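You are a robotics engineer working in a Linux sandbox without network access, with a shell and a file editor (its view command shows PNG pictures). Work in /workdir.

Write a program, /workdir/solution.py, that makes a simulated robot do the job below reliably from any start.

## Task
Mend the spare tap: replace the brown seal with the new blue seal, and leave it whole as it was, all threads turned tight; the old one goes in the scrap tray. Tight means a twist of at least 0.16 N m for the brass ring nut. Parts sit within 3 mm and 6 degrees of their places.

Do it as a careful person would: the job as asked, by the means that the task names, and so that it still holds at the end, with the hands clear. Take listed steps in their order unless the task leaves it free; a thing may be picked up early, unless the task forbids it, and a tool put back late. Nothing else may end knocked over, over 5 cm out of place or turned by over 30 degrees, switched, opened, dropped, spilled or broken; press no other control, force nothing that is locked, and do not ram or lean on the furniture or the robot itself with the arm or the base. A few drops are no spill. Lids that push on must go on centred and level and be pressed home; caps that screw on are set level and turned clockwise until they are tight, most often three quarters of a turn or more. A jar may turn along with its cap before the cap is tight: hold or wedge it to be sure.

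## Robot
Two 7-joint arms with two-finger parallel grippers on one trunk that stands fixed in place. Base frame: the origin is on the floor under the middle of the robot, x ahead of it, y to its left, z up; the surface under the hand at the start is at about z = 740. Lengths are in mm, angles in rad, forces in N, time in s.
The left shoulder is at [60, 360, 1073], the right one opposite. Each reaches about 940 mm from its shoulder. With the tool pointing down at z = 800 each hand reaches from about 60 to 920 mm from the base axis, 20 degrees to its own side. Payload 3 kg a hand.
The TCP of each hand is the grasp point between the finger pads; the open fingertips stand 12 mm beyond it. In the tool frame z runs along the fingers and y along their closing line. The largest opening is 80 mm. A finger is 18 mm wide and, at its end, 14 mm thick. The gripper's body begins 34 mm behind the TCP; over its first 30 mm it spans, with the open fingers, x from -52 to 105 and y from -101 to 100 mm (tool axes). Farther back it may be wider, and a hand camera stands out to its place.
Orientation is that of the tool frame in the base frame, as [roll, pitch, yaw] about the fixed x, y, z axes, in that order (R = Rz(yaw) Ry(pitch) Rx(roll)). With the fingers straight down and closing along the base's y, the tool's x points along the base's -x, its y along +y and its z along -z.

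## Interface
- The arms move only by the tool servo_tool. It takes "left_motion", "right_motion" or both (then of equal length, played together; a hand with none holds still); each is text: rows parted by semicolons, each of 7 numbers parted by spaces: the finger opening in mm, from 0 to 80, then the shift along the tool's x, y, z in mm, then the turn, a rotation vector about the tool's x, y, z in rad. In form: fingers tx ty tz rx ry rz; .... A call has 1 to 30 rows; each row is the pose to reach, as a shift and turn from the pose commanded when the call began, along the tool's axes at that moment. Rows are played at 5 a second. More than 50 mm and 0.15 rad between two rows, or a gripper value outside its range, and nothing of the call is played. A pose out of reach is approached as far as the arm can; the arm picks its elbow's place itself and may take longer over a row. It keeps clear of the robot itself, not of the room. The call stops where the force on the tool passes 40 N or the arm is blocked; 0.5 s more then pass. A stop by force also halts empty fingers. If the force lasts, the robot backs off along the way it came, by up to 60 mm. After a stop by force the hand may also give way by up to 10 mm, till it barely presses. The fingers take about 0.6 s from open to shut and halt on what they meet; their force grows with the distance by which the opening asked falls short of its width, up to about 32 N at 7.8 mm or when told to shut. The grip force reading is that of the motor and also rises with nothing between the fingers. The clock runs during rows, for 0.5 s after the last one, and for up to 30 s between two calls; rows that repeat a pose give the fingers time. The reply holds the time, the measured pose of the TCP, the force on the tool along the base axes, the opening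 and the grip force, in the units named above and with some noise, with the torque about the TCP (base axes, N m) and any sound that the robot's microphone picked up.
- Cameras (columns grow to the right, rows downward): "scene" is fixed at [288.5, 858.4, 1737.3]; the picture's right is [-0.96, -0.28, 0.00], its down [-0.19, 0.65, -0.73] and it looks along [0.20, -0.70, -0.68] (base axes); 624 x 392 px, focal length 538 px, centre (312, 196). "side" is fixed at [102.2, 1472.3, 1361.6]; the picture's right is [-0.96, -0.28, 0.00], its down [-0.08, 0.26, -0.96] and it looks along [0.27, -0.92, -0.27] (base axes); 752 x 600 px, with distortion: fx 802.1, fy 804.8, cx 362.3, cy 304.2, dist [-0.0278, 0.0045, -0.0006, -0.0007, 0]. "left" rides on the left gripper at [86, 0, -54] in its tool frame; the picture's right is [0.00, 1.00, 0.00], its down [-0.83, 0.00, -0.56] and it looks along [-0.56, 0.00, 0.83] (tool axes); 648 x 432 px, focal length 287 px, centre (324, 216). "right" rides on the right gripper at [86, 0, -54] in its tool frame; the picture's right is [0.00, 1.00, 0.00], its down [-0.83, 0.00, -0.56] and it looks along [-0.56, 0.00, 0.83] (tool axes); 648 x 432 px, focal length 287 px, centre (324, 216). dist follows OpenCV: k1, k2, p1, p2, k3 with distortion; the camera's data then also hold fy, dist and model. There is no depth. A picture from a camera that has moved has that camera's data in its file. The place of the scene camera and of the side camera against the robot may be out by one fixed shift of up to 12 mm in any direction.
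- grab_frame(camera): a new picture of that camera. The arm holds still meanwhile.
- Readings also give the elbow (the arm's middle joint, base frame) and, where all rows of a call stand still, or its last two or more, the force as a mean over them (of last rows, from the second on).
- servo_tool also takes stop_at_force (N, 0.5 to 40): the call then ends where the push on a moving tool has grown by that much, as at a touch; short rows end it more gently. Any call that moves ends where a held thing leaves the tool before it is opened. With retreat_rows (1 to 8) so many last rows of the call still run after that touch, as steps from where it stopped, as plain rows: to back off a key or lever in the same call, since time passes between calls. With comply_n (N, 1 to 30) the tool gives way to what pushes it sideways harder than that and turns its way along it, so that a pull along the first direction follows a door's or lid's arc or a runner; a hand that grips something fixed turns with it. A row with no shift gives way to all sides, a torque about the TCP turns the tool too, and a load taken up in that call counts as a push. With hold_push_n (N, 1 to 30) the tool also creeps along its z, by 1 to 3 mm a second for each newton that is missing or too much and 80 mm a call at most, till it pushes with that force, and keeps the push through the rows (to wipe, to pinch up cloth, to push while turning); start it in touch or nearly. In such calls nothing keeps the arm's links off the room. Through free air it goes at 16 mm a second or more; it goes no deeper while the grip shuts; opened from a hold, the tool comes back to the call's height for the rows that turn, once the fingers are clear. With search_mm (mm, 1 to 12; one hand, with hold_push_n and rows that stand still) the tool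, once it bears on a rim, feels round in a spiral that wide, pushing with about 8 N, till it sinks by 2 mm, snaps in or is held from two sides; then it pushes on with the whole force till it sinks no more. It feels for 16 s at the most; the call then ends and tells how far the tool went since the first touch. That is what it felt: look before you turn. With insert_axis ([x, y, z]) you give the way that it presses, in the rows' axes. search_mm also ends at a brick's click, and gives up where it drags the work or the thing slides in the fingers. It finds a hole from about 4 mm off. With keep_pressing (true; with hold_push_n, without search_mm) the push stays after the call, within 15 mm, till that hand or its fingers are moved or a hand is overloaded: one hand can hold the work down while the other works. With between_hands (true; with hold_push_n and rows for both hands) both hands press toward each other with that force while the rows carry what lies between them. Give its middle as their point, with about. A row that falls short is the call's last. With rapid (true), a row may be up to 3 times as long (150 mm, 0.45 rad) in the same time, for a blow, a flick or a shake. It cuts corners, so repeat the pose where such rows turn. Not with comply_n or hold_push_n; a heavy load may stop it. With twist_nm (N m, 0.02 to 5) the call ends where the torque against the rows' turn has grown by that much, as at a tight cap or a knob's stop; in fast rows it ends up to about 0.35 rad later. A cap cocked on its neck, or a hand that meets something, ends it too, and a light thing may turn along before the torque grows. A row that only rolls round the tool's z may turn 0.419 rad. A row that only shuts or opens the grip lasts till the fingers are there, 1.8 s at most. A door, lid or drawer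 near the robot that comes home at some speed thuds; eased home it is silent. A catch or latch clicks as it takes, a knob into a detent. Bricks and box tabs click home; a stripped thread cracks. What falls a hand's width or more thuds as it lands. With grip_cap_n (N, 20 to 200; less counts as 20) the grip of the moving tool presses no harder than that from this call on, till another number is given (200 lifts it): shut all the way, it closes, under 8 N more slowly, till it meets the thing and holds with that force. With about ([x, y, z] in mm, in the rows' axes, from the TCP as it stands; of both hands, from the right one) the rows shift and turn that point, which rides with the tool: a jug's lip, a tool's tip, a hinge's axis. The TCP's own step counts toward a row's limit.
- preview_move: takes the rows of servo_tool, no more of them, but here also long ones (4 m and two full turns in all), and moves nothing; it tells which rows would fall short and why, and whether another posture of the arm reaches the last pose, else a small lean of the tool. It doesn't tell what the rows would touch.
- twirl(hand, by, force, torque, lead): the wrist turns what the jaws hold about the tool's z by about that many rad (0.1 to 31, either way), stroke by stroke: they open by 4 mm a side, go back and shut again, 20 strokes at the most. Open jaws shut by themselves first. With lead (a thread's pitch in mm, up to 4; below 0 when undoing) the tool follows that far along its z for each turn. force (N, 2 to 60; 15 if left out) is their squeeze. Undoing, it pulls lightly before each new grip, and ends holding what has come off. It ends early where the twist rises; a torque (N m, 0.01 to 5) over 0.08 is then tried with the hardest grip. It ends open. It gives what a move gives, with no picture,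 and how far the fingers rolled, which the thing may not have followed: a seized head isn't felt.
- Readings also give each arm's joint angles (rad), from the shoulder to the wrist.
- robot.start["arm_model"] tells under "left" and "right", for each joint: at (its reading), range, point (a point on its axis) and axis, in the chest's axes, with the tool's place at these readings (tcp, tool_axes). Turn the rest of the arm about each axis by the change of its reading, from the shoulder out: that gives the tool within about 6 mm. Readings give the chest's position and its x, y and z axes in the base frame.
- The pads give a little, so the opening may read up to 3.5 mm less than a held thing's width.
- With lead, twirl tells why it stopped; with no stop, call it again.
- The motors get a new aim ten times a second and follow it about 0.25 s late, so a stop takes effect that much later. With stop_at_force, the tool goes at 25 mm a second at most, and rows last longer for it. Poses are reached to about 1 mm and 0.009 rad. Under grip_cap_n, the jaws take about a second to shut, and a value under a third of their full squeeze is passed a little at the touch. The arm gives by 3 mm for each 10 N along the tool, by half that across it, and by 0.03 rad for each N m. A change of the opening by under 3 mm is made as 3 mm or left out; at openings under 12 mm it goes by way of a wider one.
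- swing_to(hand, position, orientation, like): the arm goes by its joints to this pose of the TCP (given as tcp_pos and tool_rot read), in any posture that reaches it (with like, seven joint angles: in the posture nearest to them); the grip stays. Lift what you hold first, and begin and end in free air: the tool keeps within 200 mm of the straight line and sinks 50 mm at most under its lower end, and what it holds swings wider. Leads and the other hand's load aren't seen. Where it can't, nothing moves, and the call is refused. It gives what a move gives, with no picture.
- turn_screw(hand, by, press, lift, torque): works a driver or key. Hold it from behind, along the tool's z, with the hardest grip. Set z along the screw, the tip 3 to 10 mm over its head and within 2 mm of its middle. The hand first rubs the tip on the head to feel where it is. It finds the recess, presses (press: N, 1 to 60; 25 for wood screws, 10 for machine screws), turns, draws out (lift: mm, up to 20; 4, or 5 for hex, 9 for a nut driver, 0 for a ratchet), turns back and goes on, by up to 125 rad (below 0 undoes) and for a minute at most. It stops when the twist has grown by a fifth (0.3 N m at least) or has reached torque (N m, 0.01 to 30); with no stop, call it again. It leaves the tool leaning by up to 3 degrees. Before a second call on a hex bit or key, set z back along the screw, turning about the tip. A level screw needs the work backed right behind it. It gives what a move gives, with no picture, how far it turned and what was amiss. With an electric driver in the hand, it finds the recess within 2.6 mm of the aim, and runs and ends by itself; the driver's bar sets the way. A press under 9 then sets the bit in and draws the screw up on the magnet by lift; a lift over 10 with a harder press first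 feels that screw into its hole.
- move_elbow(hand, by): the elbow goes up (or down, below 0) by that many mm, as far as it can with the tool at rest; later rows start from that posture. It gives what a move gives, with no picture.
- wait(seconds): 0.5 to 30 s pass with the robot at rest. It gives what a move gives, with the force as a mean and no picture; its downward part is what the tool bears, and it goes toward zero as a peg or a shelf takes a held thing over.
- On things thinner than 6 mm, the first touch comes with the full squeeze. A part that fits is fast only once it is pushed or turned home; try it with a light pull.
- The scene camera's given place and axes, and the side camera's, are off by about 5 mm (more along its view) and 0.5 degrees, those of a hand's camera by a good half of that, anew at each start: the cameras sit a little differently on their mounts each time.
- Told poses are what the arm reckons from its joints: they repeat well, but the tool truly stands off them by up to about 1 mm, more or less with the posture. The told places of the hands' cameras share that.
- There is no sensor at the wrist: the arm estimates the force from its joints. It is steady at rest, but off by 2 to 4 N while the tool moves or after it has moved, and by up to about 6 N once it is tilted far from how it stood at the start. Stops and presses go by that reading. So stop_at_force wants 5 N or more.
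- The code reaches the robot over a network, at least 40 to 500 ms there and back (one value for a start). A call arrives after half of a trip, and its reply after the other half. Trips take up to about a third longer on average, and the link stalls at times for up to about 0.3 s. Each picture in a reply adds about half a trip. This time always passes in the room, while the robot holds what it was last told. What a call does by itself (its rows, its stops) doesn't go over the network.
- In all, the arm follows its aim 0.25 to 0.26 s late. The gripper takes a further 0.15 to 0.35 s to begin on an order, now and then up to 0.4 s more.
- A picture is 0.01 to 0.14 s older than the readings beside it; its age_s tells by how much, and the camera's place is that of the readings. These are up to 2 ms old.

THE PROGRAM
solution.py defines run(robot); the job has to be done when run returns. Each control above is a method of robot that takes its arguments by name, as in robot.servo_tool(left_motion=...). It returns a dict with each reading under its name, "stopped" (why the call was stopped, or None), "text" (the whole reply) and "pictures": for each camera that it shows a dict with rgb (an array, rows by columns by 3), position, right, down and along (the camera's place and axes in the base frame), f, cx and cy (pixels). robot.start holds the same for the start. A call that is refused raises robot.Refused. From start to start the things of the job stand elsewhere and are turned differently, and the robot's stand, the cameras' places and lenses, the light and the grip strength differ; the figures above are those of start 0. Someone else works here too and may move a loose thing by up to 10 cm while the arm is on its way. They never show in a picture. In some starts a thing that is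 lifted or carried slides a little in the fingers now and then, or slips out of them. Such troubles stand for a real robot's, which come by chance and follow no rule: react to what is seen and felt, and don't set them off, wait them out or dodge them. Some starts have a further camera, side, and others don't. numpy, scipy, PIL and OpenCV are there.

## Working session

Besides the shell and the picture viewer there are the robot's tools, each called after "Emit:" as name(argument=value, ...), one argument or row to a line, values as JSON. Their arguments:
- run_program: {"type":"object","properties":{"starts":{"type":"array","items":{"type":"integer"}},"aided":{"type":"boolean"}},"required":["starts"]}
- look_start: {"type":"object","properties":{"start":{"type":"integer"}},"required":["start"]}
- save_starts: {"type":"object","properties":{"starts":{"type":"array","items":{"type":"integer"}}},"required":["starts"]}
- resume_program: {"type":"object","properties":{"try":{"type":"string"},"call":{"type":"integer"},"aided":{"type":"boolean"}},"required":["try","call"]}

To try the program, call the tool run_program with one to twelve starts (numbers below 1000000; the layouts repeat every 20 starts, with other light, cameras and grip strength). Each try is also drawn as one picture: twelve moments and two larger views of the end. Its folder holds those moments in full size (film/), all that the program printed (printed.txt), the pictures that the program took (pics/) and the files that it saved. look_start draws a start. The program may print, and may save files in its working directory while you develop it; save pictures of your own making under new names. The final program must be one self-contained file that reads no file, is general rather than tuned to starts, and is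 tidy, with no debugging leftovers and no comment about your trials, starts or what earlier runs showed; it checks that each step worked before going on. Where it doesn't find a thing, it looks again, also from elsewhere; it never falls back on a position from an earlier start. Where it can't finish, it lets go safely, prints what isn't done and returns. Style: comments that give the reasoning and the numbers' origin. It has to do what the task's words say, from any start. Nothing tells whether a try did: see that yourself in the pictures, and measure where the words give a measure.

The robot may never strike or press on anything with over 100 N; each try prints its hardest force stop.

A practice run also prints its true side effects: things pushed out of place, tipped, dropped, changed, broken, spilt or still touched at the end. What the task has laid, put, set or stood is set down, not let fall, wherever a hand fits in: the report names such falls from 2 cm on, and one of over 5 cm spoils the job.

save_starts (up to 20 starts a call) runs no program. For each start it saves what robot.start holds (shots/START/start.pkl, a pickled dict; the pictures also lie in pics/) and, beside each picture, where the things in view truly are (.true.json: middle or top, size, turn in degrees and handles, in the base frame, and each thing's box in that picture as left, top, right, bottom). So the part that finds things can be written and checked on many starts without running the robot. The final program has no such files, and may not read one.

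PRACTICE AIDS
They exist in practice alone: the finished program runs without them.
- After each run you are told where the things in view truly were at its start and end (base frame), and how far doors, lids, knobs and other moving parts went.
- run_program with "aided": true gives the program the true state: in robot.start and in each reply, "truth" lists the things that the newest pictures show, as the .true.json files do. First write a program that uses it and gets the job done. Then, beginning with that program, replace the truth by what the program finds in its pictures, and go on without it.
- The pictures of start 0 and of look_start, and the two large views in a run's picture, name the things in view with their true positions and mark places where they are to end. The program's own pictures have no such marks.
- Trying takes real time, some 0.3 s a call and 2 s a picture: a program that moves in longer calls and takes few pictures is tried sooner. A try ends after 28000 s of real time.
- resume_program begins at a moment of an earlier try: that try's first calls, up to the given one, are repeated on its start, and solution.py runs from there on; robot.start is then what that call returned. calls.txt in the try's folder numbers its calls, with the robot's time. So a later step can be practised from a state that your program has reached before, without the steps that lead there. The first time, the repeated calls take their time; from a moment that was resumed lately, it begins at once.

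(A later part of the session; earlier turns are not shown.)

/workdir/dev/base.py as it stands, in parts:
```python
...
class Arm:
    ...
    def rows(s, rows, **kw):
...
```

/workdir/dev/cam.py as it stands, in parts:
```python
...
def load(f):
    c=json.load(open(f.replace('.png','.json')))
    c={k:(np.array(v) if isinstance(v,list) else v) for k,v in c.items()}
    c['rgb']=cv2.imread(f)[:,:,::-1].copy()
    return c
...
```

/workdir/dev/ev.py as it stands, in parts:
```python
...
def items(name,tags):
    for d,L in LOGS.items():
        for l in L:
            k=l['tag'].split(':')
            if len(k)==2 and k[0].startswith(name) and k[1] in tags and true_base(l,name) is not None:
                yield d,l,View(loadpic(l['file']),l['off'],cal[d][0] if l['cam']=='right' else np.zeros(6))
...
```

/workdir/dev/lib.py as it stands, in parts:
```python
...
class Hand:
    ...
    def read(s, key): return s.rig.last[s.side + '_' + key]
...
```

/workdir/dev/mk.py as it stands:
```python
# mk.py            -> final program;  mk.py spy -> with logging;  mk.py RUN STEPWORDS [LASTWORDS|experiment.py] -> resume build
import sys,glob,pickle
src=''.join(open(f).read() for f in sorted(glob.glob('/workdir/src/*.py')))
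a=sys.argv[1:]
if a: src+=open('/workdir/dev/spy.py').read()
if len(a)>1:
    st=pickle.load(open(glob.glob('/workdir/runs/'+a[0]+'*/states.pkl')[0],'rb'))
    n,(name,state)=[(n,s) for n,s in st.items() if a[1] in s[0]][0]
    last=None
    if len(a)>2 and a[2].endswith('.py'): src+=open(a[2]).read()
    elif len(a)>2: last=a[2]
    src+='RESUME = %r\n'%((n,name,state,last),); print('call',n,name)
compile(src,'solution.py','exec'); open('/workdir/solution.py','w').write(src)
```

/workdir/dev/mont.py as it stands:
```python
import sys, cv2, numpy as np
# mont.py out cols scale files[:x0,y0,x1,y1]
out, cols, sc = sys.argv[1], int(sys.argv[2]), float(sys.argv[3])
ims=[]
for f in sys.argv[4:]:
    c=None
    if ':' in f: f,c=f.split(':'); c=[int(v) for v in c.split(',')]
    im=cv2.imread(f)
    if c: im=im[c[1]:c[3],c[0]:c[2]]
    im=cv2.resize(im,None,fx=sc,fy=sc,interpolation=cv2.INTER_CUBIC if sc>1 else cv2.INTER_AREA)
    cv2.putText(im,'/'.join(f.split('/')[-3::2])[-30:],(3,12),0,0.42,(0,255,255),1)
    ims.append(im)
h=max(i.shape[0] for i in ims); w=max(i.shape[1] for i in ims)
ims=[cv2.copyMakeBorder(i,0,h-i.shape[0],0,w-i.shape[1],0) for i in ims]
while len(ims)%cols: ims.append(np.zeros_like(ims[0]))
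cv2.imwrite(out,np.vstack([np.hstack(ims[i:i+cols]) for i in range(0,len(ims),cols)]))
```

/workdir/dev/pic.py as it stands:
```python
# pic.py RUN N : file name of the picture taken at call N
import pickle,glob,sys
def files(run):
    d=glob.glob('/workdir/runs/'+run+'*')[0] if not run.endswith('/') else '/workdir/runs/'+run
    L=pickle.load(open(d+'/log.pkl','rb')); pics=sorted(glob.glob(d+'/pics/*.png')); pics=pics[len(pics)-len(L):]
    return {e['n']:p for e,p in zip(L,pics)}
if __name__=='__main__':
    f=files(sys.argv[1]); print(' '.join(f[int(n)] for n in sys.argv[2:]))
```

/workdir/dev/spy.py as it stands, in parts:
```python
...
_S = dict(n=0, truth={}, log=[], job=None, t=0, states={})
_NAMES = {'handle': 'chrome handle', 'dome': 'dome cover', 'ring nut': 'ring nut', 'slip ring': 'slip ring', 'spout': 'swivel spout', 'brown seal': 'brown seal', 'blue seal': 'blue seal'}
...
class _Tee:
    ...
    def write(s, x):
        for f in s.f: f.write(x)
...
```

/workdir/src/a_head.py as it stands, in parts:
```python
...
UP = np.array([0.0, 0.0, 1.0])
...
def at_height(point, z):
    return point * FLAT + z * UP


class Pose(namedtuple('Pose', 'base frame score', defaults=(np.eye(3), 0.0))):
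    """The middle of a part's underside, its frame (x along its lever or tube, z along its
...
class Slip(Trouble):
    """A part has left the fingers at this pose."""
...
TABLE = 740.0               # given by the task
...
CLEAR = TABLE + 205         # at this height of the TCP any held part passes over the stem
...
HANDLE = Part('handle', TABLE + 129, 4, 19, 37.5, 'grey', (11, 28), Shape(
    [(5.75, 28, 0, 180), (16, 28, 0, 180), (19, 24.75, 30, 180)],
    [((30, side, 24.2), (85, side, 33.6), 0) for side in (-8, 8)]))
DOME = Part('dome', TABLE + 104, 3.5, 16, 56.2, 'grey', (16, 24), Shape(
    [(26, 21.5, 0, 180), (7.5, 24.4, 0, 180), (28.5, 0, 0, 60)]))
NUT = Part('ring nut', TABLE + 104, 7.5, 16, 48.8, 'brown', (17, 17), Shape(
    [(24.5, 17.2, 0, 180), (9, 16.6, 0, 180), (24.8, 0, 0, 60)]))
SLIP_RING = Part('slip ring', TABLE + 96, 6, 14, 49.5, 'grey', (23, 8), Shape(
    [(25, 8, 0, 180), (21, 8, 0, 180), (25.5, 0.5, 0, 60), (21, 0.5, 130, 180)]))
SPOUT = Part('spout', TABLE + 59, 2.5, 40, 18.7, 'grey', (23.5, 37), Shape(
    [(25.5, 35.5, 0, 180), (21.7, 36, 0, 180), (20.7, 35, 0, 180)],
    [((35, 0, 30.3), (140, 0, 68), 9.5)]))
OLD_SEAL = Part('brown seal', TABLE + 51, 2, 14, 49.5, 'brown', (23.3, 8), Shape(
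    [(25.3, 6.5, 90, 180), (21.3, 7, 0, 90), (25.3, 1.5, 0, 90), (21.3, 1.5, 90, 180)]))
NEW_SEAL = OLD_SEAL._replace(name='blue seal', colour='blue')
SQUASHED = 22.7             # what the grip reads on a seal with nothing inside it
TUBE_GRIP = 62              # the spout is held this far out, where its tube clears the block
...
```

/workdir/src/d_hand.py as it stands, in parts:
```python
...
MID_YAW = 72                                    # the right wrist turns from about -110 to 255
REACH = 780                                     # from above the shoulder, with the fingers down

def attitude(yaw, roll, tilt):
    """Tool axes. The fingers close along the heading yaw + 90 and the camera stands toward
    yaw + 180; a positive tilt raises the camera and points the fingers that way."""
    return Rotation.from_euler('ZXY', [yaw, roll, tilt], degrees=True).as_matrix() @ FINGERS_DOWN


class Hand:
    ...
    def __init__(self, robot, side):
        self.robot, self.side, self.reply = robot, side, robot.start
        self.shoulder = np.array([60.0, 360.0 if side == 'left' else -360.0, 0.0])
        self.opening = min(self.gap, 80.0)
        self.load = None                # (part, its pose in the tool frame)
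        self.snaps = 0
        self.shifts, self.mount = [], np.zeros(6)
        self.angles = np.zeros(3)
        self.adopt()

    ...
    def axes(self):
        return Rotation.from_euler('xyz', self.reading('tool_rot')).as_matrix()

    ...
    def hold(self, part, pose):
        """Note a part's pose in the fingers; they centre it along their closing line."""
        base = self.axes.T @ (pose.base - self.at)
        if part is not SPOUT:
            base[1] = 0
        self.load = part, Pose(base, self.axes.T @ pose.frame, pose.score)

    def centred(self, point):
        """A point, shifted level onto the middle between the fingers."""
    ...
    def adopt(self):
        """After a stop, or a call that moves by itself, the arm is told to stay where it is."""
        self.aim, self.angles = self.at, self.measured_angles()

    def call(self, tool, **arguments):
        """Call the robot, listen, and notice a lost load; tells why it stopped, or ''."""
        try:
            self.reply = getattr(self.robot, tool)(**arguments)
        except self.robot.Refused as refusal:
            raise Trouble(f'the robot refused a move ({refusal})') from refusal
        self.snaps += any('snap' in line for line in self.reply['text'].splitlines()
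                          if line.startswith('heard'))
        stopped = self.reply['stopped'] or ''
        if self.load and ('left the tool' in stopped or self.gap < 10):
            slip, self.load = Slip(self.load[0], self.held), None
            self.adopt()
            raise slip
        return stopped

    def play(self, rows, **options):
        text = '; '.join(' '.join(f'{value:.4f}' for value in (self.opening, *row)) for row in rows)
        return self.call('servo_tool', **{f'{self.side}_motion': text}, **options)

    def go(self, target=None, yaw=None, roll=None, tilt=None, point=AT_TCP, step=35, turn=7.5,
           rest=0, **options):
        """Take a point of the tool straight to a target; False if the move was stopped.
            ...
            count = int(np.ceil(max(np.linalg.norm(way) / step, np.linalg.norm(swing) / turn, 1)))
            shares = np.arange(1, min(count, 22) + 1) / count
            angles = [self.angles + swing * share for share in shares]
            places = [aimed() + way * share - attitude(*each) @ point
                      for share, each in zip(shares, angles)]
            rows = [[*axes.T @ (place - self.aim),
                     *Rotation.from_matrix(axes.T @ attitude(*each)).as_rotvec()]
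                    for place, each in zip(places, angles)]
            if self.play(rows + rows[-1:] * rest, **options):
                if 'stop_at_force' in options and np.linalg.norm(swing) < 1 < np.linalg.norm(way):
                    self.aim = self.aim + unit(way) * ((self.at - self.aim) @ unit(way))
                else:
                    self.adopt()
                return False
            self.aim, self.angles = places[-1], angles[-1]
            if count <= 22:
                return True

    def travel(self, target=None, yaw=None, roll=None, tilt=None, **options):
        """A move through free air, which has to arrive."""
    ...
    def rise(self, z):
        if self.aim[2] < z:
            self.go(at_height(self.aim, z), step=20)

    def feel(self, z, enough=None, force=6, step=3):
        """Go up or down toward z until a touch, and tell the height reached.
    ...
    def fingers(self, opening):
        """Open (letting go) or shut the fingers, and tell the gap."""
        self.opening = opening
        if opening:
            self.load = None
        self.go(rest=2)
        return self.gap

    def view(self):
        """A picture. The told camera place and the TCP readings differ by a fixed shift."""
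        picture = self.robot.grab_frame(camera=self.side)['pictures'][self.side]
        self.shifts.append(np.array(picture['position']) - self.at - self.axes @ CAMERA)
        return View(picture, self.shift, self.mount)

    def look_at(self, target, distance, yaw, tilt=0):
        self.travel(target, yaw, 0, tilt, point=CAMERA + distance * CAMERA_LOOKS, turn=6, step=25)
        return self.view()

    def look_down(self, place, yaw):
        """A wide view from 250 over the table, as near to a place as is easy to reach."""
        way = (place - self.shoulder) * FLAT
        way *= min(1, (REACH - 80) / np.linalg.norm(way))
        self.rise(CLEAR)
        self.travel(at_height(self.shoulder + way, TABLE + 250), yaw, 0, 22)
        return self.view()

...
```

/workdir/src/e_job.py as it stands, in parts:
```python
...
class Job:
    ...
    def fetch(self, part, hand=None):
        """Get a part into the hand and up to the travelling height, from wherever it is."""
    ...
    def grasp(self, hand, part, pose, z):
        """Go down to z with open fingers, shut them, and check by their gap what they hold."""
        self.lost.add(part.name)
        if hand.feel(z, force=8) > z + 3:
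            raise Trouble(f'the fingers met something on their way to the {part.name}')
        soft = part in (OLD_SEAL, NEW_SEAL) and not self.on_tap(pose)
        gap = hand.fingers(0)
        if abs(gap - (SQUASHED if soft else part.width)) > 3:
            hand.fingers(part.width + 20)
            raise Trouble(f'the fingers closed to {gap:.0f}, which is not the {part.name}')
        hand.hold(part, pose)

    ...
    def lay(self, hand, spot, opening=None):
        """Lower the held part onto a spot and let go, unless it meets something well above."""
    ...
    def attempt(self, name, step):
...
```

```bash
cd /workdir && for s in 9 13 7 16 18 11 6 17; do echo "== $s"; grep "load " runs/046_start$s/trace.txt | sed -E 's/ +/ /g; s/\[ /[/g' | cut -c1-150 | awk '{print}' | grep -v "moved \[-\?0\. -\?0\. -\?0\.\]" | head -12; done
```

```text
== 9
 load ring nut moved [3.3 0. -1.9] axis [-1.3 -0.1] head 150.4 score 0.60 base z 927.2 ERR [1.5 0.4 -0.3] true tilt 0 yaw -178.0
 load spout moved [0. 1. 0.4] axis [0.5 -0.6] head -160.8 score 0.73 base z 905.7 ERR [1.6 1.1 -1.2] true tilt 1 yaw -160.0
 load spout moved [0.6 -0.6 1.3] axis [1.2 -0.2] head 144.9 score 0.76 base z 906.8 ERR [0.7 0.3 -0. ] true tilt 1 yaw 145.0
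== 13
 load ring nut moved [1.7 0. -2.8] axis [-1.6 0.1] head 150.1 score 0.62 base z 925.3 ERR [1.9 0.3 -0.2] true tilt 0 yaw -102.0
 load spout moved [-1.1 0.1 1.2] axis [0.6 -0. ] head -160.2 score 0.69 base z 906.3 ERR [-0.4 -0.3 0.8] true tilt 0 yaw -160.0
 load blue seal moved [-2.9 -0. 1.5] axis [0.5 0. ] head -179.7 score 0.48 base z 855.6 ERR [-1.9 0.2 1.6] true tilt 3 yaw 75.0
 load blue seal moved [1. -0. 0.9] axis [-10.4 -2.4] head -179.5 score 0.63 base z 849.1 ERR [-1.1 0. 2.1] true tilt 12 yaw 76.0
 load spout moved [-0.7 0.3 2.2] axis [1. 0.3] head 145.2 score 0.77 base z 906.4 ERR [0.9 -1.3 0.6] true tilt 1 yaw 144.0
== 7
 load ring nut moved [2. 0. -1.5] axis [-1.1 0.3] head 150.3 score 0.57 base z 926.9 ERR [1.8 0.7 -1.6] true tilt 0 yaw -105.0
 load spout moved [-0.2 0.1 0.6] axis [0.7 0. ] head -160.6 score 0.66 base z 905.6 ERR [0.4 1. 0.1] true tilt 0 yaw -160.0
 load spout moved [-2.3 0.5 2.6] axis [3.5 0. ] head 145.7 score 0.68 base z 907.0 ERR [0.9 0.7 -1.1] true tilt 4 yaw 146.0
== 16
 load ring nut moved [2.1 0. -0.3] axis [-1.9 0. ] head 150.2 score 0.72 base z 927.7 ERR [1.9 0.1 0.2] true tilt 0 yaw -105.0
 load spout moved [-1.5 -0.4 2.2] axis [0.8 -0. ] head -160.2 score 0.64 base z 907.0 ERR [0.1 -0.1 0.2] true tilt 1 yaw -160.0
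== 18
 load spout moved [-0.4 0.6 0.8] axis [0.8 -0.5] head -160.5 score 0.68 base z 906.1 ERR [0.2 1.2 -0.7] true tilt 1 yaw -160.0
 load blue seal moved [-4.8 0. 1.5] axis [2.8 0.3] head 179.9 score 0.63 base z 868.2 ERR [-0.9 0.4 1.2] true tilt 0 yaw 56.0
 load spout moved [-0.2 -0.8 1.5] axis [1.3 0.1] head 145.5 score 0.75 base z 906.0 ERR [-0.6 0.4 0.1] true tilt 1 yaw 146.0
== 11
 load spout moved [-0.6 0.3 0.7] axis [0.6 0.1] head -160.3 score 0.63 base z 906.0 ERR [0.3 0.2 0.5] true tilt 0 yaw -160.0
 load spout moved [0.7 -1.1 -0.9] axis [1.1 0.4] head 145.9 score 0.71 base z 903.5 ERR [0.6 -0.4 -0.4] true tilt 1 yaw 146.0
== 6
 load spout moved [-1.3 0.3 1.1] axis [0.1 0.2] head -160.3 score 0.69 base z 905.7 ERR [0.1 -0.5 0.2] true tilt 0 yaw -160.0
 load blue seal moved [-3.5 0. 1.6] axis [-1.7 0.1] head -179.7 score 0.51 base z 855.2 ERR [-1.5 -0.1 1.2] true tilt 5 yaw 98.0
 load spout moved [0.2 -0.2 1.1] axis [0.5 0.1] head 145.2 score 0.77 base z 905.5 ERR [0.4 -0.6 1. ] true tilt 0 yaw 145.0
 load spout moved [-6.8 0.4 10.7] axis [8.7 -0.1] head 144.8 score 0.68 base z 915.5 ERR [0.7 1.1 0.3] true tilt 9 yaw 145.0
 load slip ring moved [-0.8 0. -1.2] axis [-0.1 -0. ] head 54.8 score 0.48 base z 930.2 ERR [0.8 0.7 1.2] true tilt 0 yaw -70.0
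== 17
 load spout moved [-2. 0.6 1.6] axis [0.9 -0. ] head -160.4 score 0.69 base z 907.1 ERR [-0.7 0.4 1.2] true tilt 1 yaw -160.0
 load blue seal moved [-2.8 0. 2.2] axis [2.8 -0. ] head -180.0 score 0.44 base z 856.0 ERR [-1.6 -0.2 2. ] true tilt 0 yaw 55.0
 load spout moved [0. -0.5 1.8] axis [0.9 0.3] head 145.9 score 0.76 base z 906.4 ERR [-0.4 0.1 0.6] true tilt 1 yaw 146.0
```

```bash
cd /workdir && cat dev/x1.py; cat > solution.py <<'E'
import numpy as np
def run(robot):
    s=robot.start
    print(s['text'])
    def ring(r):
        t=r.get('truth') or []
        if isinstance(t,dict): t=t.get('things',t)
        return [(x['centre'],x['tilt'],x['yaw']) for x in t if 'brown seal' in x['name']]
    r=robot.grab_frame(camera='left'); print(ring(r))
    for k in range(2):
        r=robot.servo_tool(left_motion='0 0 0 0 0 0 0;0 0 0 0 0 0 0;0 0 0 0 0 0 0'); print(r['left_finger_gap'],r['left_finger_force'],r['stopped'])
        r=robot.grab_frame(camera='left'); print(ring(r))
E
```

```text
def experiment(job, robot):
    hand = job.right; job.fetch(SPOUT)
    foot = at_height(job.peg.base, PEG_PLATE); print('peg', foot - job.tap, 'tap', job.tap)
    hand.carry(at_height(foot, STEM_TOP + 22), PEG_HEADING)
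    for push, off in [(3, (2, 0)), (3, (0, 2)), (3, (-2, 0)), (4, (0, -2)), (4, (-1.5, 1.5)), (2, (1.5, 1.5)), (2, (-1.5, -1.5))]:
        hand.check_load()
        for _ in range(2): hand.carry(at_height(foot + [*off, 0], PEG_TOP + 6), PEG_HEADING)
        z = hand.lower(PEG_TOP - 8)
        hand.check_load(); t = hand.reply['time']
        if z > PEG_TOP - 4:
            hand.search(push)
        hand.check_load()
        print('push', push, off, 'touch %.1f' % z, 'after', hand.held.base - foot, 'lean %.1f' % hand.held.lean, 'tilt %.1f' % hand.angles[2], 'dt %.0f' % (hand.reply['time'] - t), (hand.reply['stopped'] or '')[30:90])
        hand.go(tilt=hand.righting()[2], point=hand.load[1].base)
        hand.go(hand.aim + (PEG_TOP + 10 - hand.held.base[2]) * UP, step=5)
```

Emit:
resume_program(
  try="046_start7",
  call=144,
  aided=true,
)

```text
start 7: the program ran to its end; ended at 307 s after 5 calls; force stops 0; side effects: mt worn is still touched; picture: runs/047_start7/film.png
truly, at the start (base frame, mm): foot gasket middle [685.0, -100.0, 777.0], turned -90.0 degrees; foot flange middle [685.0, -100.0, 785.0], turned -90.0 degrees; blue seal middle [633.0, 113.0, 756.0], turned -83.0 degrees; swivel spout middle [621.0, -55.0, 839.0], turned 145.0 degrees; slip ring middle [685.0, -99.0, 840.0], turned -90.0 degrees; dome cover middle [685.0, -100.0, 856.0], turned -90.0 degrees; chrome handle middle [685.0, -137.0, 887.0], turned -90.0 degrees; brown seal middle [685.0, -100.0, 795.0], turned -90.0 degrees; scrap top [755.0, 110.0, 744.0], turned -90.0 degrees; ring rest middle [625.0, 183.0, 746.0], turned -83.0 degrees
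truly, at the end (base frame, mm): foot gasket middle [685.0, -100.0, 777.0], turned -90.0 degrees; foot flange middle [685.0, -100.0, 785.0], turned -90.0 degrees; blue seal middle [633.0, 113.0, 756.0], turned -83.0 degrees; swivel spout middle [691.0, -307.0, 791.0], turned -160.0 degrees; slip ring middle [535.0, -195.0, 744.0], turned -139.0 degrees; valve cartridge middle [685.0, -100.0, 853.0], turned -89.0 degrees; brass ring nut middle [535.0, -272.0, 748.0], turned -105.0 degrees; dome cover middle [536.0, -345.0, 752.0], turned -145.0 degrees; chrome handle middle [535.0, -457.0, 758.0], turned -90.0 degrees; brown seal middle [683.0, -96.0, 886.0], turned -99.0 degrees; scrap top [755.0, 110.0, 744.0], turned -90.0 degrees; leaflet middle [925.0, -95.0, 873.0], turned -91.0 degrees; scrap tray middle [755.0, 110.0, 751.0], turned -90.0 degrees; ring rest middle [625.0, 183.0, 746.0], turned -83.0 degrees
time: 303.5
left_tcp_pos: [683.0, -94.7, 891.0]
left_tool_rot: [3.138, -1.045, -1.311]
left_force: [-0.1, -1.1, -0.8]
left_torque: [0.07, -0.09, -0.05]
left_finger_gap: 23.7
left_finger_force: 27.7
left_joint angles: [0.344, 0.771, 0.288, 1.592, 1.569, 0.508, 0.949]
left_elbow: [313.0, 244.9, 1244.0]
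right_tcp_pos: [553.9, -380.6, 979.2]
right_tool_rot: [-3.14, 0.003, -2.619]
right_force: [1.9, 1.0, -0.2]
right_torque: [0.01, 0.2, -0.17]
right_finger_gap: 44.8
right_finger_force: 0.2
right_joint angles: [-0.592, -0.042, 0.55, 2.37, 0.03, 0.803, -0.586]
right_elbow: [132.0, -356.2, 1392.2]
left joints allow a turn about the tool's z of: [4.538, -1.047]
chest position: [-0.1, -0.2, 1073.3]
chest axes: [[1.0, 0.0, 0.0], [0.0, 1.0, 0.0], [0.0, 0.0, 1.0]]
stopped in row 8 (left hand): the held thing left the tool; the commanded pose is now the measured one
[([683.0, -96.0, 886.0], 42, -99.0)]
23.3 31.4 None
[([683.0, -96.0, 886.0], 42, -99.0)]
23.3 31.5 None
[([683.0, -96.0, 886.0], 42, -99.0)]
```

```bash
cd /workdir && python - <<'E'
import pickle
L=pickle.load(open('runs/046_start13/log.pkl','rb'))
e=[e for e in L if e['n']==316][0]
for k,v in e['truth'].items(): print(k,v)
e=L[1]
for k,v in e['truth'].items(): print(k,v)
E
cat dev/kin.py | head -60; cat dev/ev.py | head -50; python -c "import cv2; print(cv2.__version__)"
```

```text
foot gasket {'name': 'foot gasket', 'centre': [685.0, -100.0, 777.0], 'size': [58.0, 58.0, 4.0], 'yaw': -90.0, 'tilt': 0, 'foot_top_z': [775.0, 779.0]}
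foot flange {'name': 'foot flange', 'centre': [685.0, -100.0, 785.0], 'size': [58.0, 58.0, 12.0], 'yaw': -90.0, 'tilt': 0, 'foot_top_z': [779.0, 791.0]}
blue seal {'name': 'blue seal', 'centre': [685.0, -100.0, 795.0], 'size': [51.0, 51.0, 8.0], 'yaw': 73.0, 'tilt': 0, 'foot_top_z': [791.0, 799.0]}
swivel spout {'name': 'swivel spout', 'centre': [622.0, -53.0, 839.0], 'size': [207.0, 51.0, 83.0], 'yaw': 143.0, 'tilt': 1, 'foot_top_z': [796.0, 883.0]}
slip ring {'name': 'slip ring', 'centre': [685.0, -100.0, 840.0], 'size': [51.0, 51.0, 8.0], 'yaw': -105.0, 'tilt': 1, 'foot_top_z': [835.0, 844.0]}
dome cover {'name': 'dome cover', 'centre': [685.0, -100.0, 856.0], 'size': [57.0, 57.0, 24.0], 'yaw': -91.0, 'tilt': 0, 'foot_top_z': [844.0, 868.0]}
chrome handle {'name': 'chrome handle', 'centre': [674.0, -414.0, 755.0], 'size': [113.0, 38.0, 36.0], 'yaw': -17.0, 'tilt': 90, 'foot_top_z': [729.0, 780.0]}
brown seal {'name': 'brown seal', 'centre': [758.0, 114.0, 748.0], 'size': [51.0, 51.0, 8.0], 'yaw': -167.0, 'tilt': 0, 'foot_top_z': [744.0, 752.0]}
scrap {'name': 'scrap', 'top': [755.0, 110.0, 744.0], 'size': [124.0, 94.0], 'yaw': -90.0}
clear housing {'name': 'clear housing', 'centre': [765.0, 480.0, 804.0], 'size': [55.0, 55.0, 128.0], 'yaw': -90.0, 'tilt': 0, 'foot_top_z': [740.0, 868.0]}
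blue knob {'name': 'blue knob', 'centre': [575.0, 390.0, 753.0], 'size': [34.0, 34.0, 27.0], 'yaw': -90.0, 'tilt': 0, 'foot_top_z': [740.0, 767.0]}
swan neck spout {'name': 'swan neck spout', 'centre': [675.0, 379.0, 810.0], 'size': [83.0, 32.0, 141.0], 'yaw': -90.0, 'tilt': 0, 'foot_top_z': [740.0, 881.0]}
ring rest {'name': 'ring rest', 'centre': [648.0, 196.0, 746.0], 'size': [210.0, 34.0, 12.0], 'yaw': -102.0, 'tilt': 0, 'foot_top_z': [740.0, 752.0]}
foot gasket {'name': 'foot gasket', 'centre': [685.0, -100.0, 777.0], 'size': [58.0, 58.0, 4.0], 'yaw': -90.0, 'tilt': 0, 'foot_top_z': [775.0, 779.0]}
foot flange {'name': 'foot flange', 'centre': [685.0, -100.0, 785.0], 'size': [58.0, 58.0, 12.0], 'yaw': -90.0, 'tilt': 0, 'foot_top_z': [779.0, 791.0]}
blue seal {'name': 'blue seal', 'centre': [630.0, 127.0, 756.0], 'size': [51.0, 51.0, 8.0], 'yaw': -103.0, 'tilt': 0, 'foot_top_z': [752.0, 760.0]}
swivel spout {'name': 'swivel spout', 'centre': [621.0, -55.0, 839.0], 'size': [207.0, 51.0, 83.0], 'yaw': 145.0, 'tilt': 1, 'foot_top_z': [796.0, 883.0]}
slip ring {'name': 'slip ring', 'centre': [685.0, -100.0, 840.0], 'size': [51.0, 51.0, 8.0], 'yaw': -90.0, 'tilt': 0, 'foot_top_z': [835.0, 844.0]}
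dome cover {'name': 'dome cover', 'centre': [685.0, -100.0, 856.0], 'size': [57.0, 57.0, 24.0], 'yaw': -90.0, 'tilt': 0, 'foot_top_z': [844.0, 868.0]}
chrome handle {'name': 'chrome handle', 'centre': [685.0, -137.0, 887.0], 'size': [113.0, 38.0, 36.0], 'yaw': -90.0, 'tilt': 0, 'foot_top_z': [869.0, 906.0]}
brown seal {'name': 'brown seal', 'centre': [685.0, -100.0, 795.0], 'size': [51.0, 51.0, 8.0], 'yaw': -90.0, 'tilt': 0, 'foot_top_z': [791.0, 799.0]}
scrap {'name': 'scrap', 'top': [755.0, 110.0, 744.0], 'size': [124.0, 94.0], 'yaw': -90.0}
clear housing {'name': 'clear housing', 'centre': [665.0, 480.0, 804.0], 'size': [55.0, 55.0, 128.0], 'yaw': -90.0, 'tilt': 0, 'foot_top_z': [740.0, 868.0]}
leaflet {'name': 'leaflet', 'centre': [922.0, -87.0, 873.0], 'size': [420.0, 193.0, 265.0], 'yaw': -90.0, 'tilt': 0, 'foot_top_z': [740.0, 1005.0]}
blue knob {'name': 'blue knob', 'centre': [575.0, 390.0, 753.0], 'size': [34.0, 34.0, 27.0], 'yaw': -90.0, 'tilt': 0, 'foot_top_z': [740.0, 767.0]}
scrap tray {'name': 'scrap tray', 'centre': [755.0, 110.0, 751.0], 'size': [130.0, 100.0, 22.0], 'yaw': -90.0, 'tilt': 0, 'foot_top_z': [740.0, 762.0]}
swan neck spout {'name': 'swan neck spout', 'centre': [675.0, 379.0, 810.0], 'size': [83.0, 32.0, 141.0], 'yaw': -90.0, 'tilt': 0, 'foot_top_z': [740.0, 881.0]}
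ring rest {'name': 'ring rest', 'centre': [645.0, 196.0, 746.0], 'size': [210.0, 34.0, 12.0], 'yaw': -103.0, 'tilt': 0, 'foot_top_z': [740.0, 752.0]}
import numpy as np, pickle
from scipy.spatial.transform import Rotation as Rot
from scipy.optimize import least_squares
S=pickle.load(open('/workdir/shots/0/start.pkl','rb'))
def fk(q, side='right', pts=False):
    m=S['arm_model'][side]
    R=np.eye(3); t=np.array(S['chest position'],float); out=[]
    for qi,a,p,ax in zip(q,m['at'],m['point'],m['axis']):
        p=np.array(p); ax=np.array(ax)/np.linalg.norm(ax)
        out.append(R@p+t)
        Ri=Rot.from_rotvec(ax*(qi-a)).as_matrix()
        t=t+R@(p-Ri@p); R=R@Ri
    P=R@np.array(m['tcp'])+t; T=R@np.array(m['tool_axes']).T
    return (P,T,out) if pts else (P,T)
def ik(p,R,q0,side='right',margin=0.05):
    rg=np.array(S['arm_model'][side]['range'])
    lo,hi=rg[:,0]+margin,rg[:,1]-margin
    q0=np.clip(q0,lo+1e-3,hi-1e-3)
    def f(q):
        P,T=fk(q,side)
        return np.r_[P-p,300*Rot.from_matrix(T@R.T).as_rotvec(),0.3*(q-q0)]
    s=least_squares(f,q0,bounds=(lo,hi),max_nfev=60)
    return s.x,np.linalg.norm(s.fun[:6])
def Rz(a): return Rot.from_rotvec([0,0,a]).as_matrix()
def Ry(a): return Rot.from_rotvec([0,a,0]).as_matrix()
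DOWN=np.diag([-1.0,1,-1])
def down(yaw=0.0, pitch=0.0): return Rz(np.radians(yaw)) @ Ry(-np.radians(pitch)) @ DOWN
import sys,time; sys.path.insert(0,'/workdir/dev')
from data import *; from shapes import *
exec(open('/workdir/src/a_head.py').read()+open('/workdir/src/b_vision.py').read()+open('/workdir/src/c_find.py').read())
SH={k:Shape(*v) for k,v in SH.items()}
cal=pickle.load(open('/workdir/dev/cal.pkl','rb'))
def hd(a): return np.array([np.cos(np.radians(a)),np.sin(np.radians(a)),0])
def true_base(l,name):
    t=tr(l,name+' seal' if name=='blue' else name)
    if t is None: return None
    c=np.array(t['centre'],float)
    if name=='handle': return c-37.2*hd(t['yaw'])-[0,0,18.3]
    if name=='swivel': return c-78.2*hd(t['yaw'])-[0,0,41]
    return c-[0,0,HT[name]/2]
LOGS={d:fixed(run(d)) for d in RUNS}
def items(name,tags):
    for d,L in LOGS.items():
        for l in L:
            k=l['tag'].split(':')
            if len(k)==2 and k[0].startswith(name) and k[1] in tags and true_base(l,name) is not None:
                yield d,l,View(loadpic(l['file']),l['off'],cal[d][0] if l['cam']=='right' else np.zeros(6))
def draw(v,shape,p,size=150,sc=2):
    P,T,_=outline(shape,p,v.eye); px=v.project(p.base+P); c=px.mean(0).astype(int)
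    im=cv2.resize(np.pad(v.rgb[:,:,::-1],((200,200),(200,200),(0,0)))[c[1]+200-size//2:c[1]+200+size//2,c[0]+200-size//2:c[0]+200+size//2].astype(np.uint8),None,fx=sc,fy=sc,interpolation=cv2.INTER_CUBIC)
    for q in px: cv2.circle(im,tuple(np.round((q-c+size//2+0.5)*sc-0.5).astype(int).tolist()),1,(0,255,0),-1)
    return im

def tap_of(d):
    for l in LOGS[d]:
        t=tr(l,'dome')
        if t is not None: return np.array(t['centre'],float)*[1,1,0]
def view_of(d,l): return View(loadpic(l['file']),l['off'],cal[d][0] if l['cam']=='right' else np.zeros(6))
def sheet(ims,n=7,f='/tmp/m.png'):
    ims=list(ims)
    while len(ims)%n: ims.append(ims[0]*0)
    cv2.imwrite(f,np.vstack([np.hstack(ims[i:i+n]) for i in range(0,len(ims),n)]))
4.12.0
```

```bash
cd /workdir && python dev/mont.py /tmp/m.png 3 4 $(python dev/pic.py 046_start9 290):320,180,440,280 $(python dev/pic.py 046_start9 292):140,205,260,305 $(python dev/pic.py 046_start9 304):250,60,400,200  $(python dev/pic.py 046_start13 316):280,260,400,360 $(python dev/pic.py 046_start13 330):280,195,400,295 $(python dev/pic.py 046_start13 318):250,200,400,340
```

```text
(no output)
```

View /tmp/m.png

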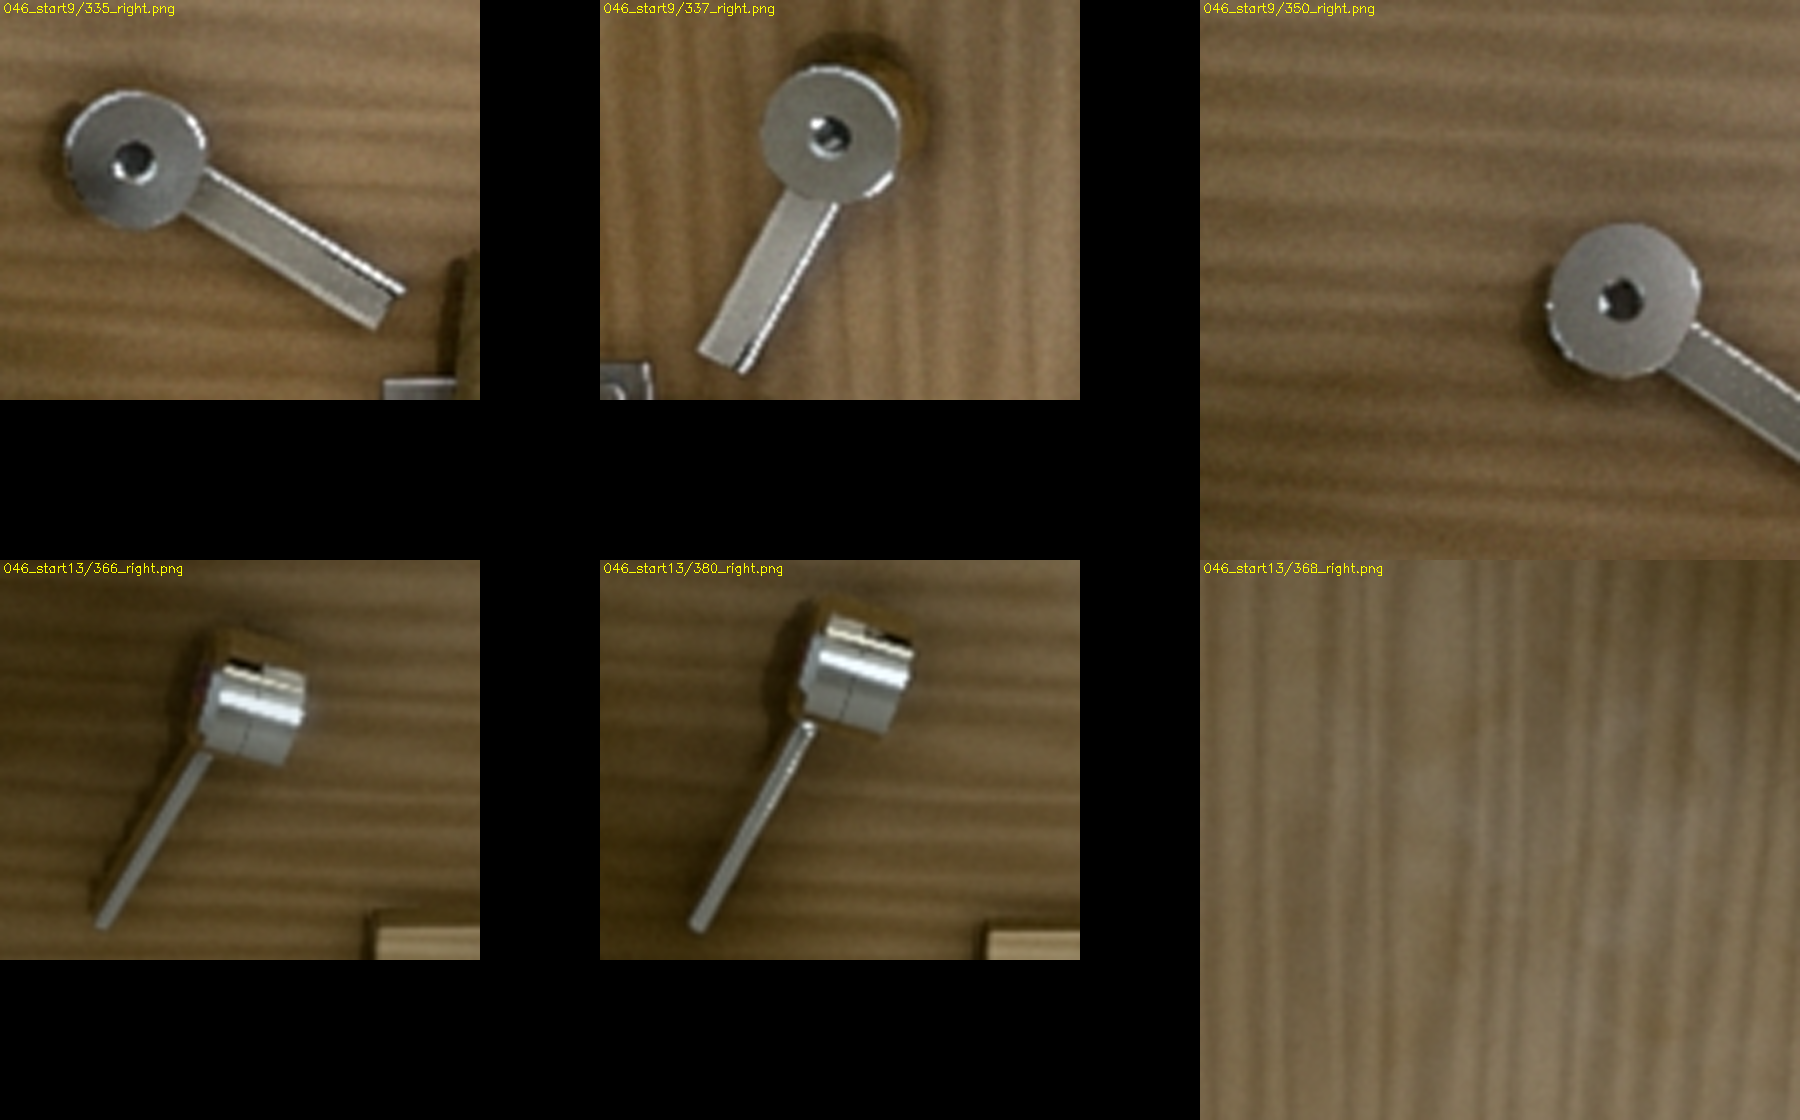

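```bash
cd /workdir && python - <<'E'
import re
p='src/d_hand.py'; s=open(p).read()
s=s.replace("""        if self.load and ('left the tool' in stopped or self.gap < 10):
            slip, self.load = Slip(self.load[0], self.held), None
            self.adopt()
            raise slip
        return stopped
""","""        if self.load and (LOST_TOUCH in stopped or self.gap < 10):
            # A seal also loses touch for a moment as it squashes. Shutting anew tells which it was.
            self.adopt()
            load, self.load = self.load, None
            self.fingers(0)
            self.load = load
            if not any(abs(self.gap - width) < 3 for width in self.widths):
                slip, self.load = Slip(load[0], self.held), None
                raise slip
        return stopped
""")
s=s.replace("""            if self.play(rows + rows[-1:] * rest, **options):
""","""            stopped = self.play(rows + rows[-1:] * rest, **options)
            if LOST_TOUCH in stopped:
                continue
            if stopped:
""")
s=s.replace("""        self.snaps = 0
""","""        self.widths = ()                # what the grip may read while the part is in it
        self.snaps = 0
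""")
s=s.replace("""        self.load = part, Pose(base, self.axes.T @ pose.frame, pose.score)
""","""        self.load = part, Pose(base, self.axes.T @ pose.frame, pose.score)
        self.widths = (part.width, SQUASHED) if part in SEALS else (self.gap,)
""")
s=s.replace("""REACH = 780 ""","""LOST_TOUCH = 'left the tool'                    # in the reason why a call stopped
REACH = 780 """)
open(p,'w').write(s)
p='src/a_head.py'; s=open(p).read()
s=s.replace("""SQUASHED = 22.7 ""","""SEALS = (OLD_SEAL, NEW_SEAL)
SQUASHED = 22.7 """)
open(p,'w').write(s)
p='src/e_job.py'; s=open(p).read()
s=s.replace("part in (OLD_SEAL, NEW_SEAL) and","part in SEALS and")
open(p,'w').write(s)
p='dev/mk.py'; s=open(p).read()
s=s.replace("if len(a)>1:","if a and a[0].endswith('.py'):\n    src+=open(a[0]).read()+'\\n_run=lambda spy: experiment(Job(spy), spy)\\n'\nelif len(a)>1:")
open(p,'w').write(s)
E
cat > dev/x2.py <<'E'

def experiment(job, robot):
    rng = np.random.default_rng(int(abs(robot.start['right_tcp_pos'][0]) * 10))
    hand = job.right
    job.attempt('find the tap', job.survey)
    def T(name):
        t = [v for k, v in _S['truth'].items() if _NAMES[name] in k][0]
        return np.array(t['centre']), t['tilt'], t['yaw']
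    def shots(part, near):
        hand.opening = 78
        hand.look_down(near + [*rng.uniform(-50, 50, 2), 0], rng.choice([0, 90, 180]))
        c = T(part.name)[0]
        hand.look_down(near + [*rng.uniform(-70, 70, 2), 0], rng.choice([45, 135]))
        y = rng.uniform(-40, 60)
        for yaw in (y, y + 110):
            hand.look_at(T(part.name)[0], 190, yaw, 0)
        print(part.name, 'rests', T(part.name), 'from', near)
        hand.rise(CLEAR)
    def step(name, f): job.attempt(name, f)
    def drop(part, spot, tilt, z, yaw):
        job.fetch(part)
        hand.travel(at_height(spot, CLEAR), yaw)
        hand.travel(at_height(spot, TABLE + z), tilt=tilt, turn=5)
        hand.fingers(part.width + 8); hand.fingers(76)
        hand.rise(CLEAR); hand.travel(tilt=0)
        shots(part, spot)
    def turn(part, centre, heading, end):
        # closing square to `heading`; the hand's camera stands toward heading + 180
        hand.opening = min(part.width + 20, 80)
        grip = centre - 6 * attitude(heading, 0, -30)[:, 2]
        grip[2] = max(grip[2], TABLE + 17)
        hand.travel(at_height(grip, CLEAR), heading, 0, 0)
        hand.travel(grip + 45 * UP, heading, 0, -30)
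        hand.view()
        print('feel', hand.feel(grip[2], force=8) - grip[2], 'gap', hand.fingers(0))
        local = hand.axes.T @ (centre - hand.at); local[1] = 0
        hand.go(hand.aim + 45 * UP, step=10)
        hand.travel(at_height(centre, TABLE + 55), tilt=end, point=local, turn=5)
        z = hand.feel(TABLE + 16, TABLE + 40)
        print('down to', z - TABLE, 'centre', (hand.at + hand.axes @ local)[2] - TABLE, hand.reply['stopped'])
        hand.fingers(min(part.width + 20, 80))
        hand.go(hand.aim + 50 * UP, step=10); hand.rise(CLEAR); hand.travel(tilt=0)
    at = lambda x, y: at_height(job.tap + [x, y, 0], TABLE)
    step('handle', lambda: drop(HANDLE, at(-120, -380), rng.uniform(80, 110), 85, rng.uniform(170, 200)))
    for part, spot in ((DOME, at(-170, -210)), (NUT, at(-190, -100))):
        def one():
            job.fetch(part); hand.travel(at_height(spot, CLEAR), 90); job.lay(hand, spot)
            turn(part, spot + part.face[1] / 2 * UP, 180, 56)
            shots(part, spot)
            c, tilt, _ = T(part.name)
            if 60 < tilt < 120 and rng.random() < 0.8:
                turn(part, c, 180, 48)
                shots(part, spot)
        step(part.name, one)
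    def slip():
        job.fetch(SLIP_RING); hand.travel(at_height(at(-20, -260), CLEAR), 90); hand.fingers(70); shots(SLIP_RING, at(-20, -260))
    step('slip ring', slip)
    step('spout', lambda: drop(SPOUT, at(-330, -250), 0, rng.choice([55, 150]), rng.uniform(60, 120)))
E
python dev/mk.py dev/x2.py
```

```text
(no output)
```

Emit:
run_program(
  starts=[1,2],
  aided=true,
)

```text
start 1: the program ran to its end; ended at 574 s after 276 calls; force stops 0; side effects: none; picture: runs/048_start1/film.png
truly, at the start (base frame, mm): foot gasket middle [685.0, -50.0, 777.0], turned -90.0 degrees; foot flange middle [685.0, -50.0, 785.0], turned -90.0 degrees; blue seal middle [501.0, 71.0, 756.0], turned -64.0 degrees; swivel spout middle [621.0, -5.0, 839.0], turned 145.0 degrees; slip ring middle [685.0, -50.0, 840.0], turned -90.0 degrees; dome cover middle [685.0, -50.0, 856.0], turned -90.0 degrees; chrome handle middle [685.0, -87.0, 887.0], turned -90.0 degrees; brown seal middle [685.0, -50.0, 795.0], turned -90.0 degrees; scrap top [755.0, 160.0, 744.0], turned -90.0 degrees; ring rest middle [470.0, 134.0, 746.0], turned -64.0 degrees; scrap tray middle [755.0, 160.0, 751.0], turned -90.0 degrees; swan neck spout middle [675.0, 429.0, 810.0], turned -90.0 degrees; blue knob middle [575.0, 440.0, 753.0], turned -90.0 degrees; clear housing middle [565.0, 530.0, 804.0], turned -90.0 degrees
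truly, at the end (base frame, mm): foot gasket middle [685.0, -50.0, 777.0], turned -90.0 degrees; foot flange middle [685.0, -50.0, 785.0], turned -90.0 degrees; blue seal middle [501.0, 71.0, 756.0], turned -64.0 degrees; swivel spout middle [368.0, -275.0, 765.0], turned 64.0 degrees; slip ring middle [665.0, -309.0, 744.0], turned -129.0 degrees; valve cartridge middle [685.0, -50.0, 853.0], turned -90.0 degrees; brass ring nut middle [494.0, -139.0, 748.0], turned -101.0 degrees; dome cover middle [494.0, -261.0, 752.0], turned -32.0 degrees; chrome handle middle [593.0, -371.0, 758.0], turned -47.0 degrees; brown seal middle [685.0, -50.0, 795.0], turned -90.0 degrees; scrap top [755.0, 160.0, 744.0], turned -90.0 degrees; leaflet middle [929.0, -35.0, 873.0], turned -90.0 degrees; clear housing middle [565.0, 530.0, 804.0], turned -90.0 degrees; blue knob middle [575.0, 440.0, 753.0], turned -90.0 degrees; clear housing middle [665.0, 530.0, 804.0], turned -90.0 degrees; swan neck spout middle [675.0, 429.0, 810.0], turned -90.0 degrees
Trying to handle: the right hand met something on its way.
Trying to handle: the right hand met something on its way.
Trying to handle: the right hand met something on its way.
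Trying to handle: the right hand met something on its way.
Trying to handle: the right hand met something on its way.
feel -0.19615242270663202 gap 55.4
down to 32.200000000000045 centre 28.971437825228236 stopped in row 10 (right hand): the force on the tool changed by as much as was asked; the commanded pose now lies on the row's line, as far along as the tool got
dome rests (array([ 494., -261.,  752.]), 180, -32.0) from [ 515.5 -260.1  740. ]
feel -0.5 gap 48.7
down to 29.0 centre 25.539444032513416 stopped in row 12 (right hand): the force on the tool changed by as much as was asked; the commanded pose now lies on the row's line, as far along as the tool got
ring nut rests (array([ 494., -139.,  765.]), 90, -90.0) from [ 495.5 -150.1  740. ]
feel 0.003847577293413451 gap 48.7
down to 17.899999999999977 centre 13.881900839248601 stopped in row 15 (right hand): the force on the tool changed by as much as was asked; the commanded pose now lies on the row's line, as far along as the tool got
ring nut rests (array([ 494., -139.,  748.]), 180, -101.0) from [ 495.5 -150.1  740. ]
slip ring rests (array([ 665., -309.,  744.]), 0, -129.0) from [ 665.5 -310.1  740. ]
Trying to spout: the right hand cannot reach its goal.
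Trying to spout: the spout is not to be seen.
Trying to spout: the spout is not to be seen.
Trying to spout: the spout is not to be seen.
Trying to spout: the spout is not to be seen.
t=574 calls=276

start 2: the program ran to its end; ended at 955 s after 548 calls; force stops 0; side effects: none; picture: runs/048_start2/film.png
truly, at the start (base frame, mm): foot gasket middle [685.0, -200.0, 777.0], turned -90.0 degrees; foot flange middle [685.0, -200.0, 785.0], turned -90.0 degrees; blue seal middle [602.0, -139.0, 756.0], turned -109.0 degrees; swivel spout middle [621.0, -155.0, 839.0], turned 145.0 degrees; slip ring middle [685.0, -200.0, 840.0], turned -90.0 degrees; dome cover middle [685.0, -200.0, 856.0], turned -90.0 degrees; chrome handle middle [685.0, -237.0, 887.0], turned -90.0 degrees; brown seal middle [685.0, -200.0, 795.0], turned -90.0 degrees; scrap top [755.0, 10.0, 744.0], turned -90.0 degrees; blue knob middle [575.0, 290.0, 753.0], turned -90.0 degrees; swan neck spout middle [675.0, 279.0, 810.0], turned -90.0 degrees; clear housing middle [565.0, 380.0, 804.0], turned -90.0 degrees; ring rest middle [625.0, -73.0, 746.0], turned -109.0 degrees; clear housing middle [665.0, 380.0, 804.0], turned -90.0 degrees; scrap tray middle [755.0, 10.0, 751.0], turned -90.0 degrees; clear housing middle [765.0, 380.0, 804.0], turned -90.0 degrees
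truly, at the end (base frame, mm): foot gasket middle [685.0, -200.0, 777.0], turned -90.0 degrees; foot flange middle [685.0, -200.0, 785.0], turned -90.0 degrees; blue seal middle [602.0, -139.0, 756.0], turned -109.0 degrees; swivel spout middle [372.0, -408.0, 765.0], turned 72.0 degrees; slip ring middle [665.0, -461.0, 744.0], turned -138.0 degrees; brass ring nut middle [536.0, -301.0, 748.0], turned 32.0 degrees; dome cover middle [444.0, -318.0, 752.0], turned -128.0 degrees; chrome handle middle [524.0, -430.0, 753.0], turned 106.0 degrees; brown seal middle [685.0, -200.0, 795.0], turned -90.0 degrees; scrap top [755.0, 10.0, 744.0], turned -90.0 degrees; leaflet middle [926.0, -228.0, 873.0], turned -89.0 degrees; clear housing middle [565.0, 380.0, 804.0], turned -90.0 degrees; clear housing middle [665.0, 380.0, 804.0], turned -90.0 degrees; blue knob middle [575.0, 290.0, 753.0], turned -90.0 degrees; swan neck spout middle [675.0, 279.0, 810.0], turned -90.0 degrees; clear housing middle [765.0, 380.0, 804.0], turned -90.0 degrees
Trying to handle: the right hand cannot reach its goal.
Trying to handle: the right hand cannot reach its goal.
Trying to handle: the right hand cannot reach its goal.
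Trying to handle: the right hand cannot reach its goal.
Trying to handle: the right hand cannot reach its goal.
feel 8.203847577293345 gap 56.1
Trying to dome: the right hand cannot reach its goal.
feel 8.003847577293413 gap 55.9
Trying to dome: the right hand cannot reach its goal.
feel 9.003847577293413 gap 55.9
Trying to dome: the right hand cannot reach its goal.
feel 8.803847577293368 gap 55.4
Trying to dome: the right hand cannot reach its goal.
Trying to dome: there is no free place for the dome.
feel -0.10000000000002274 gap 49.5
Trying to ring nut: the right hand cannot reach its goal.
feel 0.10000000000002274 gap 49.5
Trying to ring nut: the right hand cannot reach its goal.
feel 0.2999999999999545 gap 49.0
Trying to ring nut: the right hand cannot reach its goal.
Trying to ring nut: there is no free place for the ring nut.
feel -0.2999999999999545 gap 49.2
Trying to ring nut: the right hand cannot reach its goal.
slip ring rests (array([ 665., -461.,  744.]), 0, -138.0) from [ 664.6 -460.5  740. ]
Trying to spout: the right hand cannot reach its goal.
Trying to spout: the spout is not to be seen.
Trying to spout: the spout is not to be seen.
Trying to spout: the spout is not to be seen.
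Trying to spout: the spout is not to be seen.
t=955 calls=548
```

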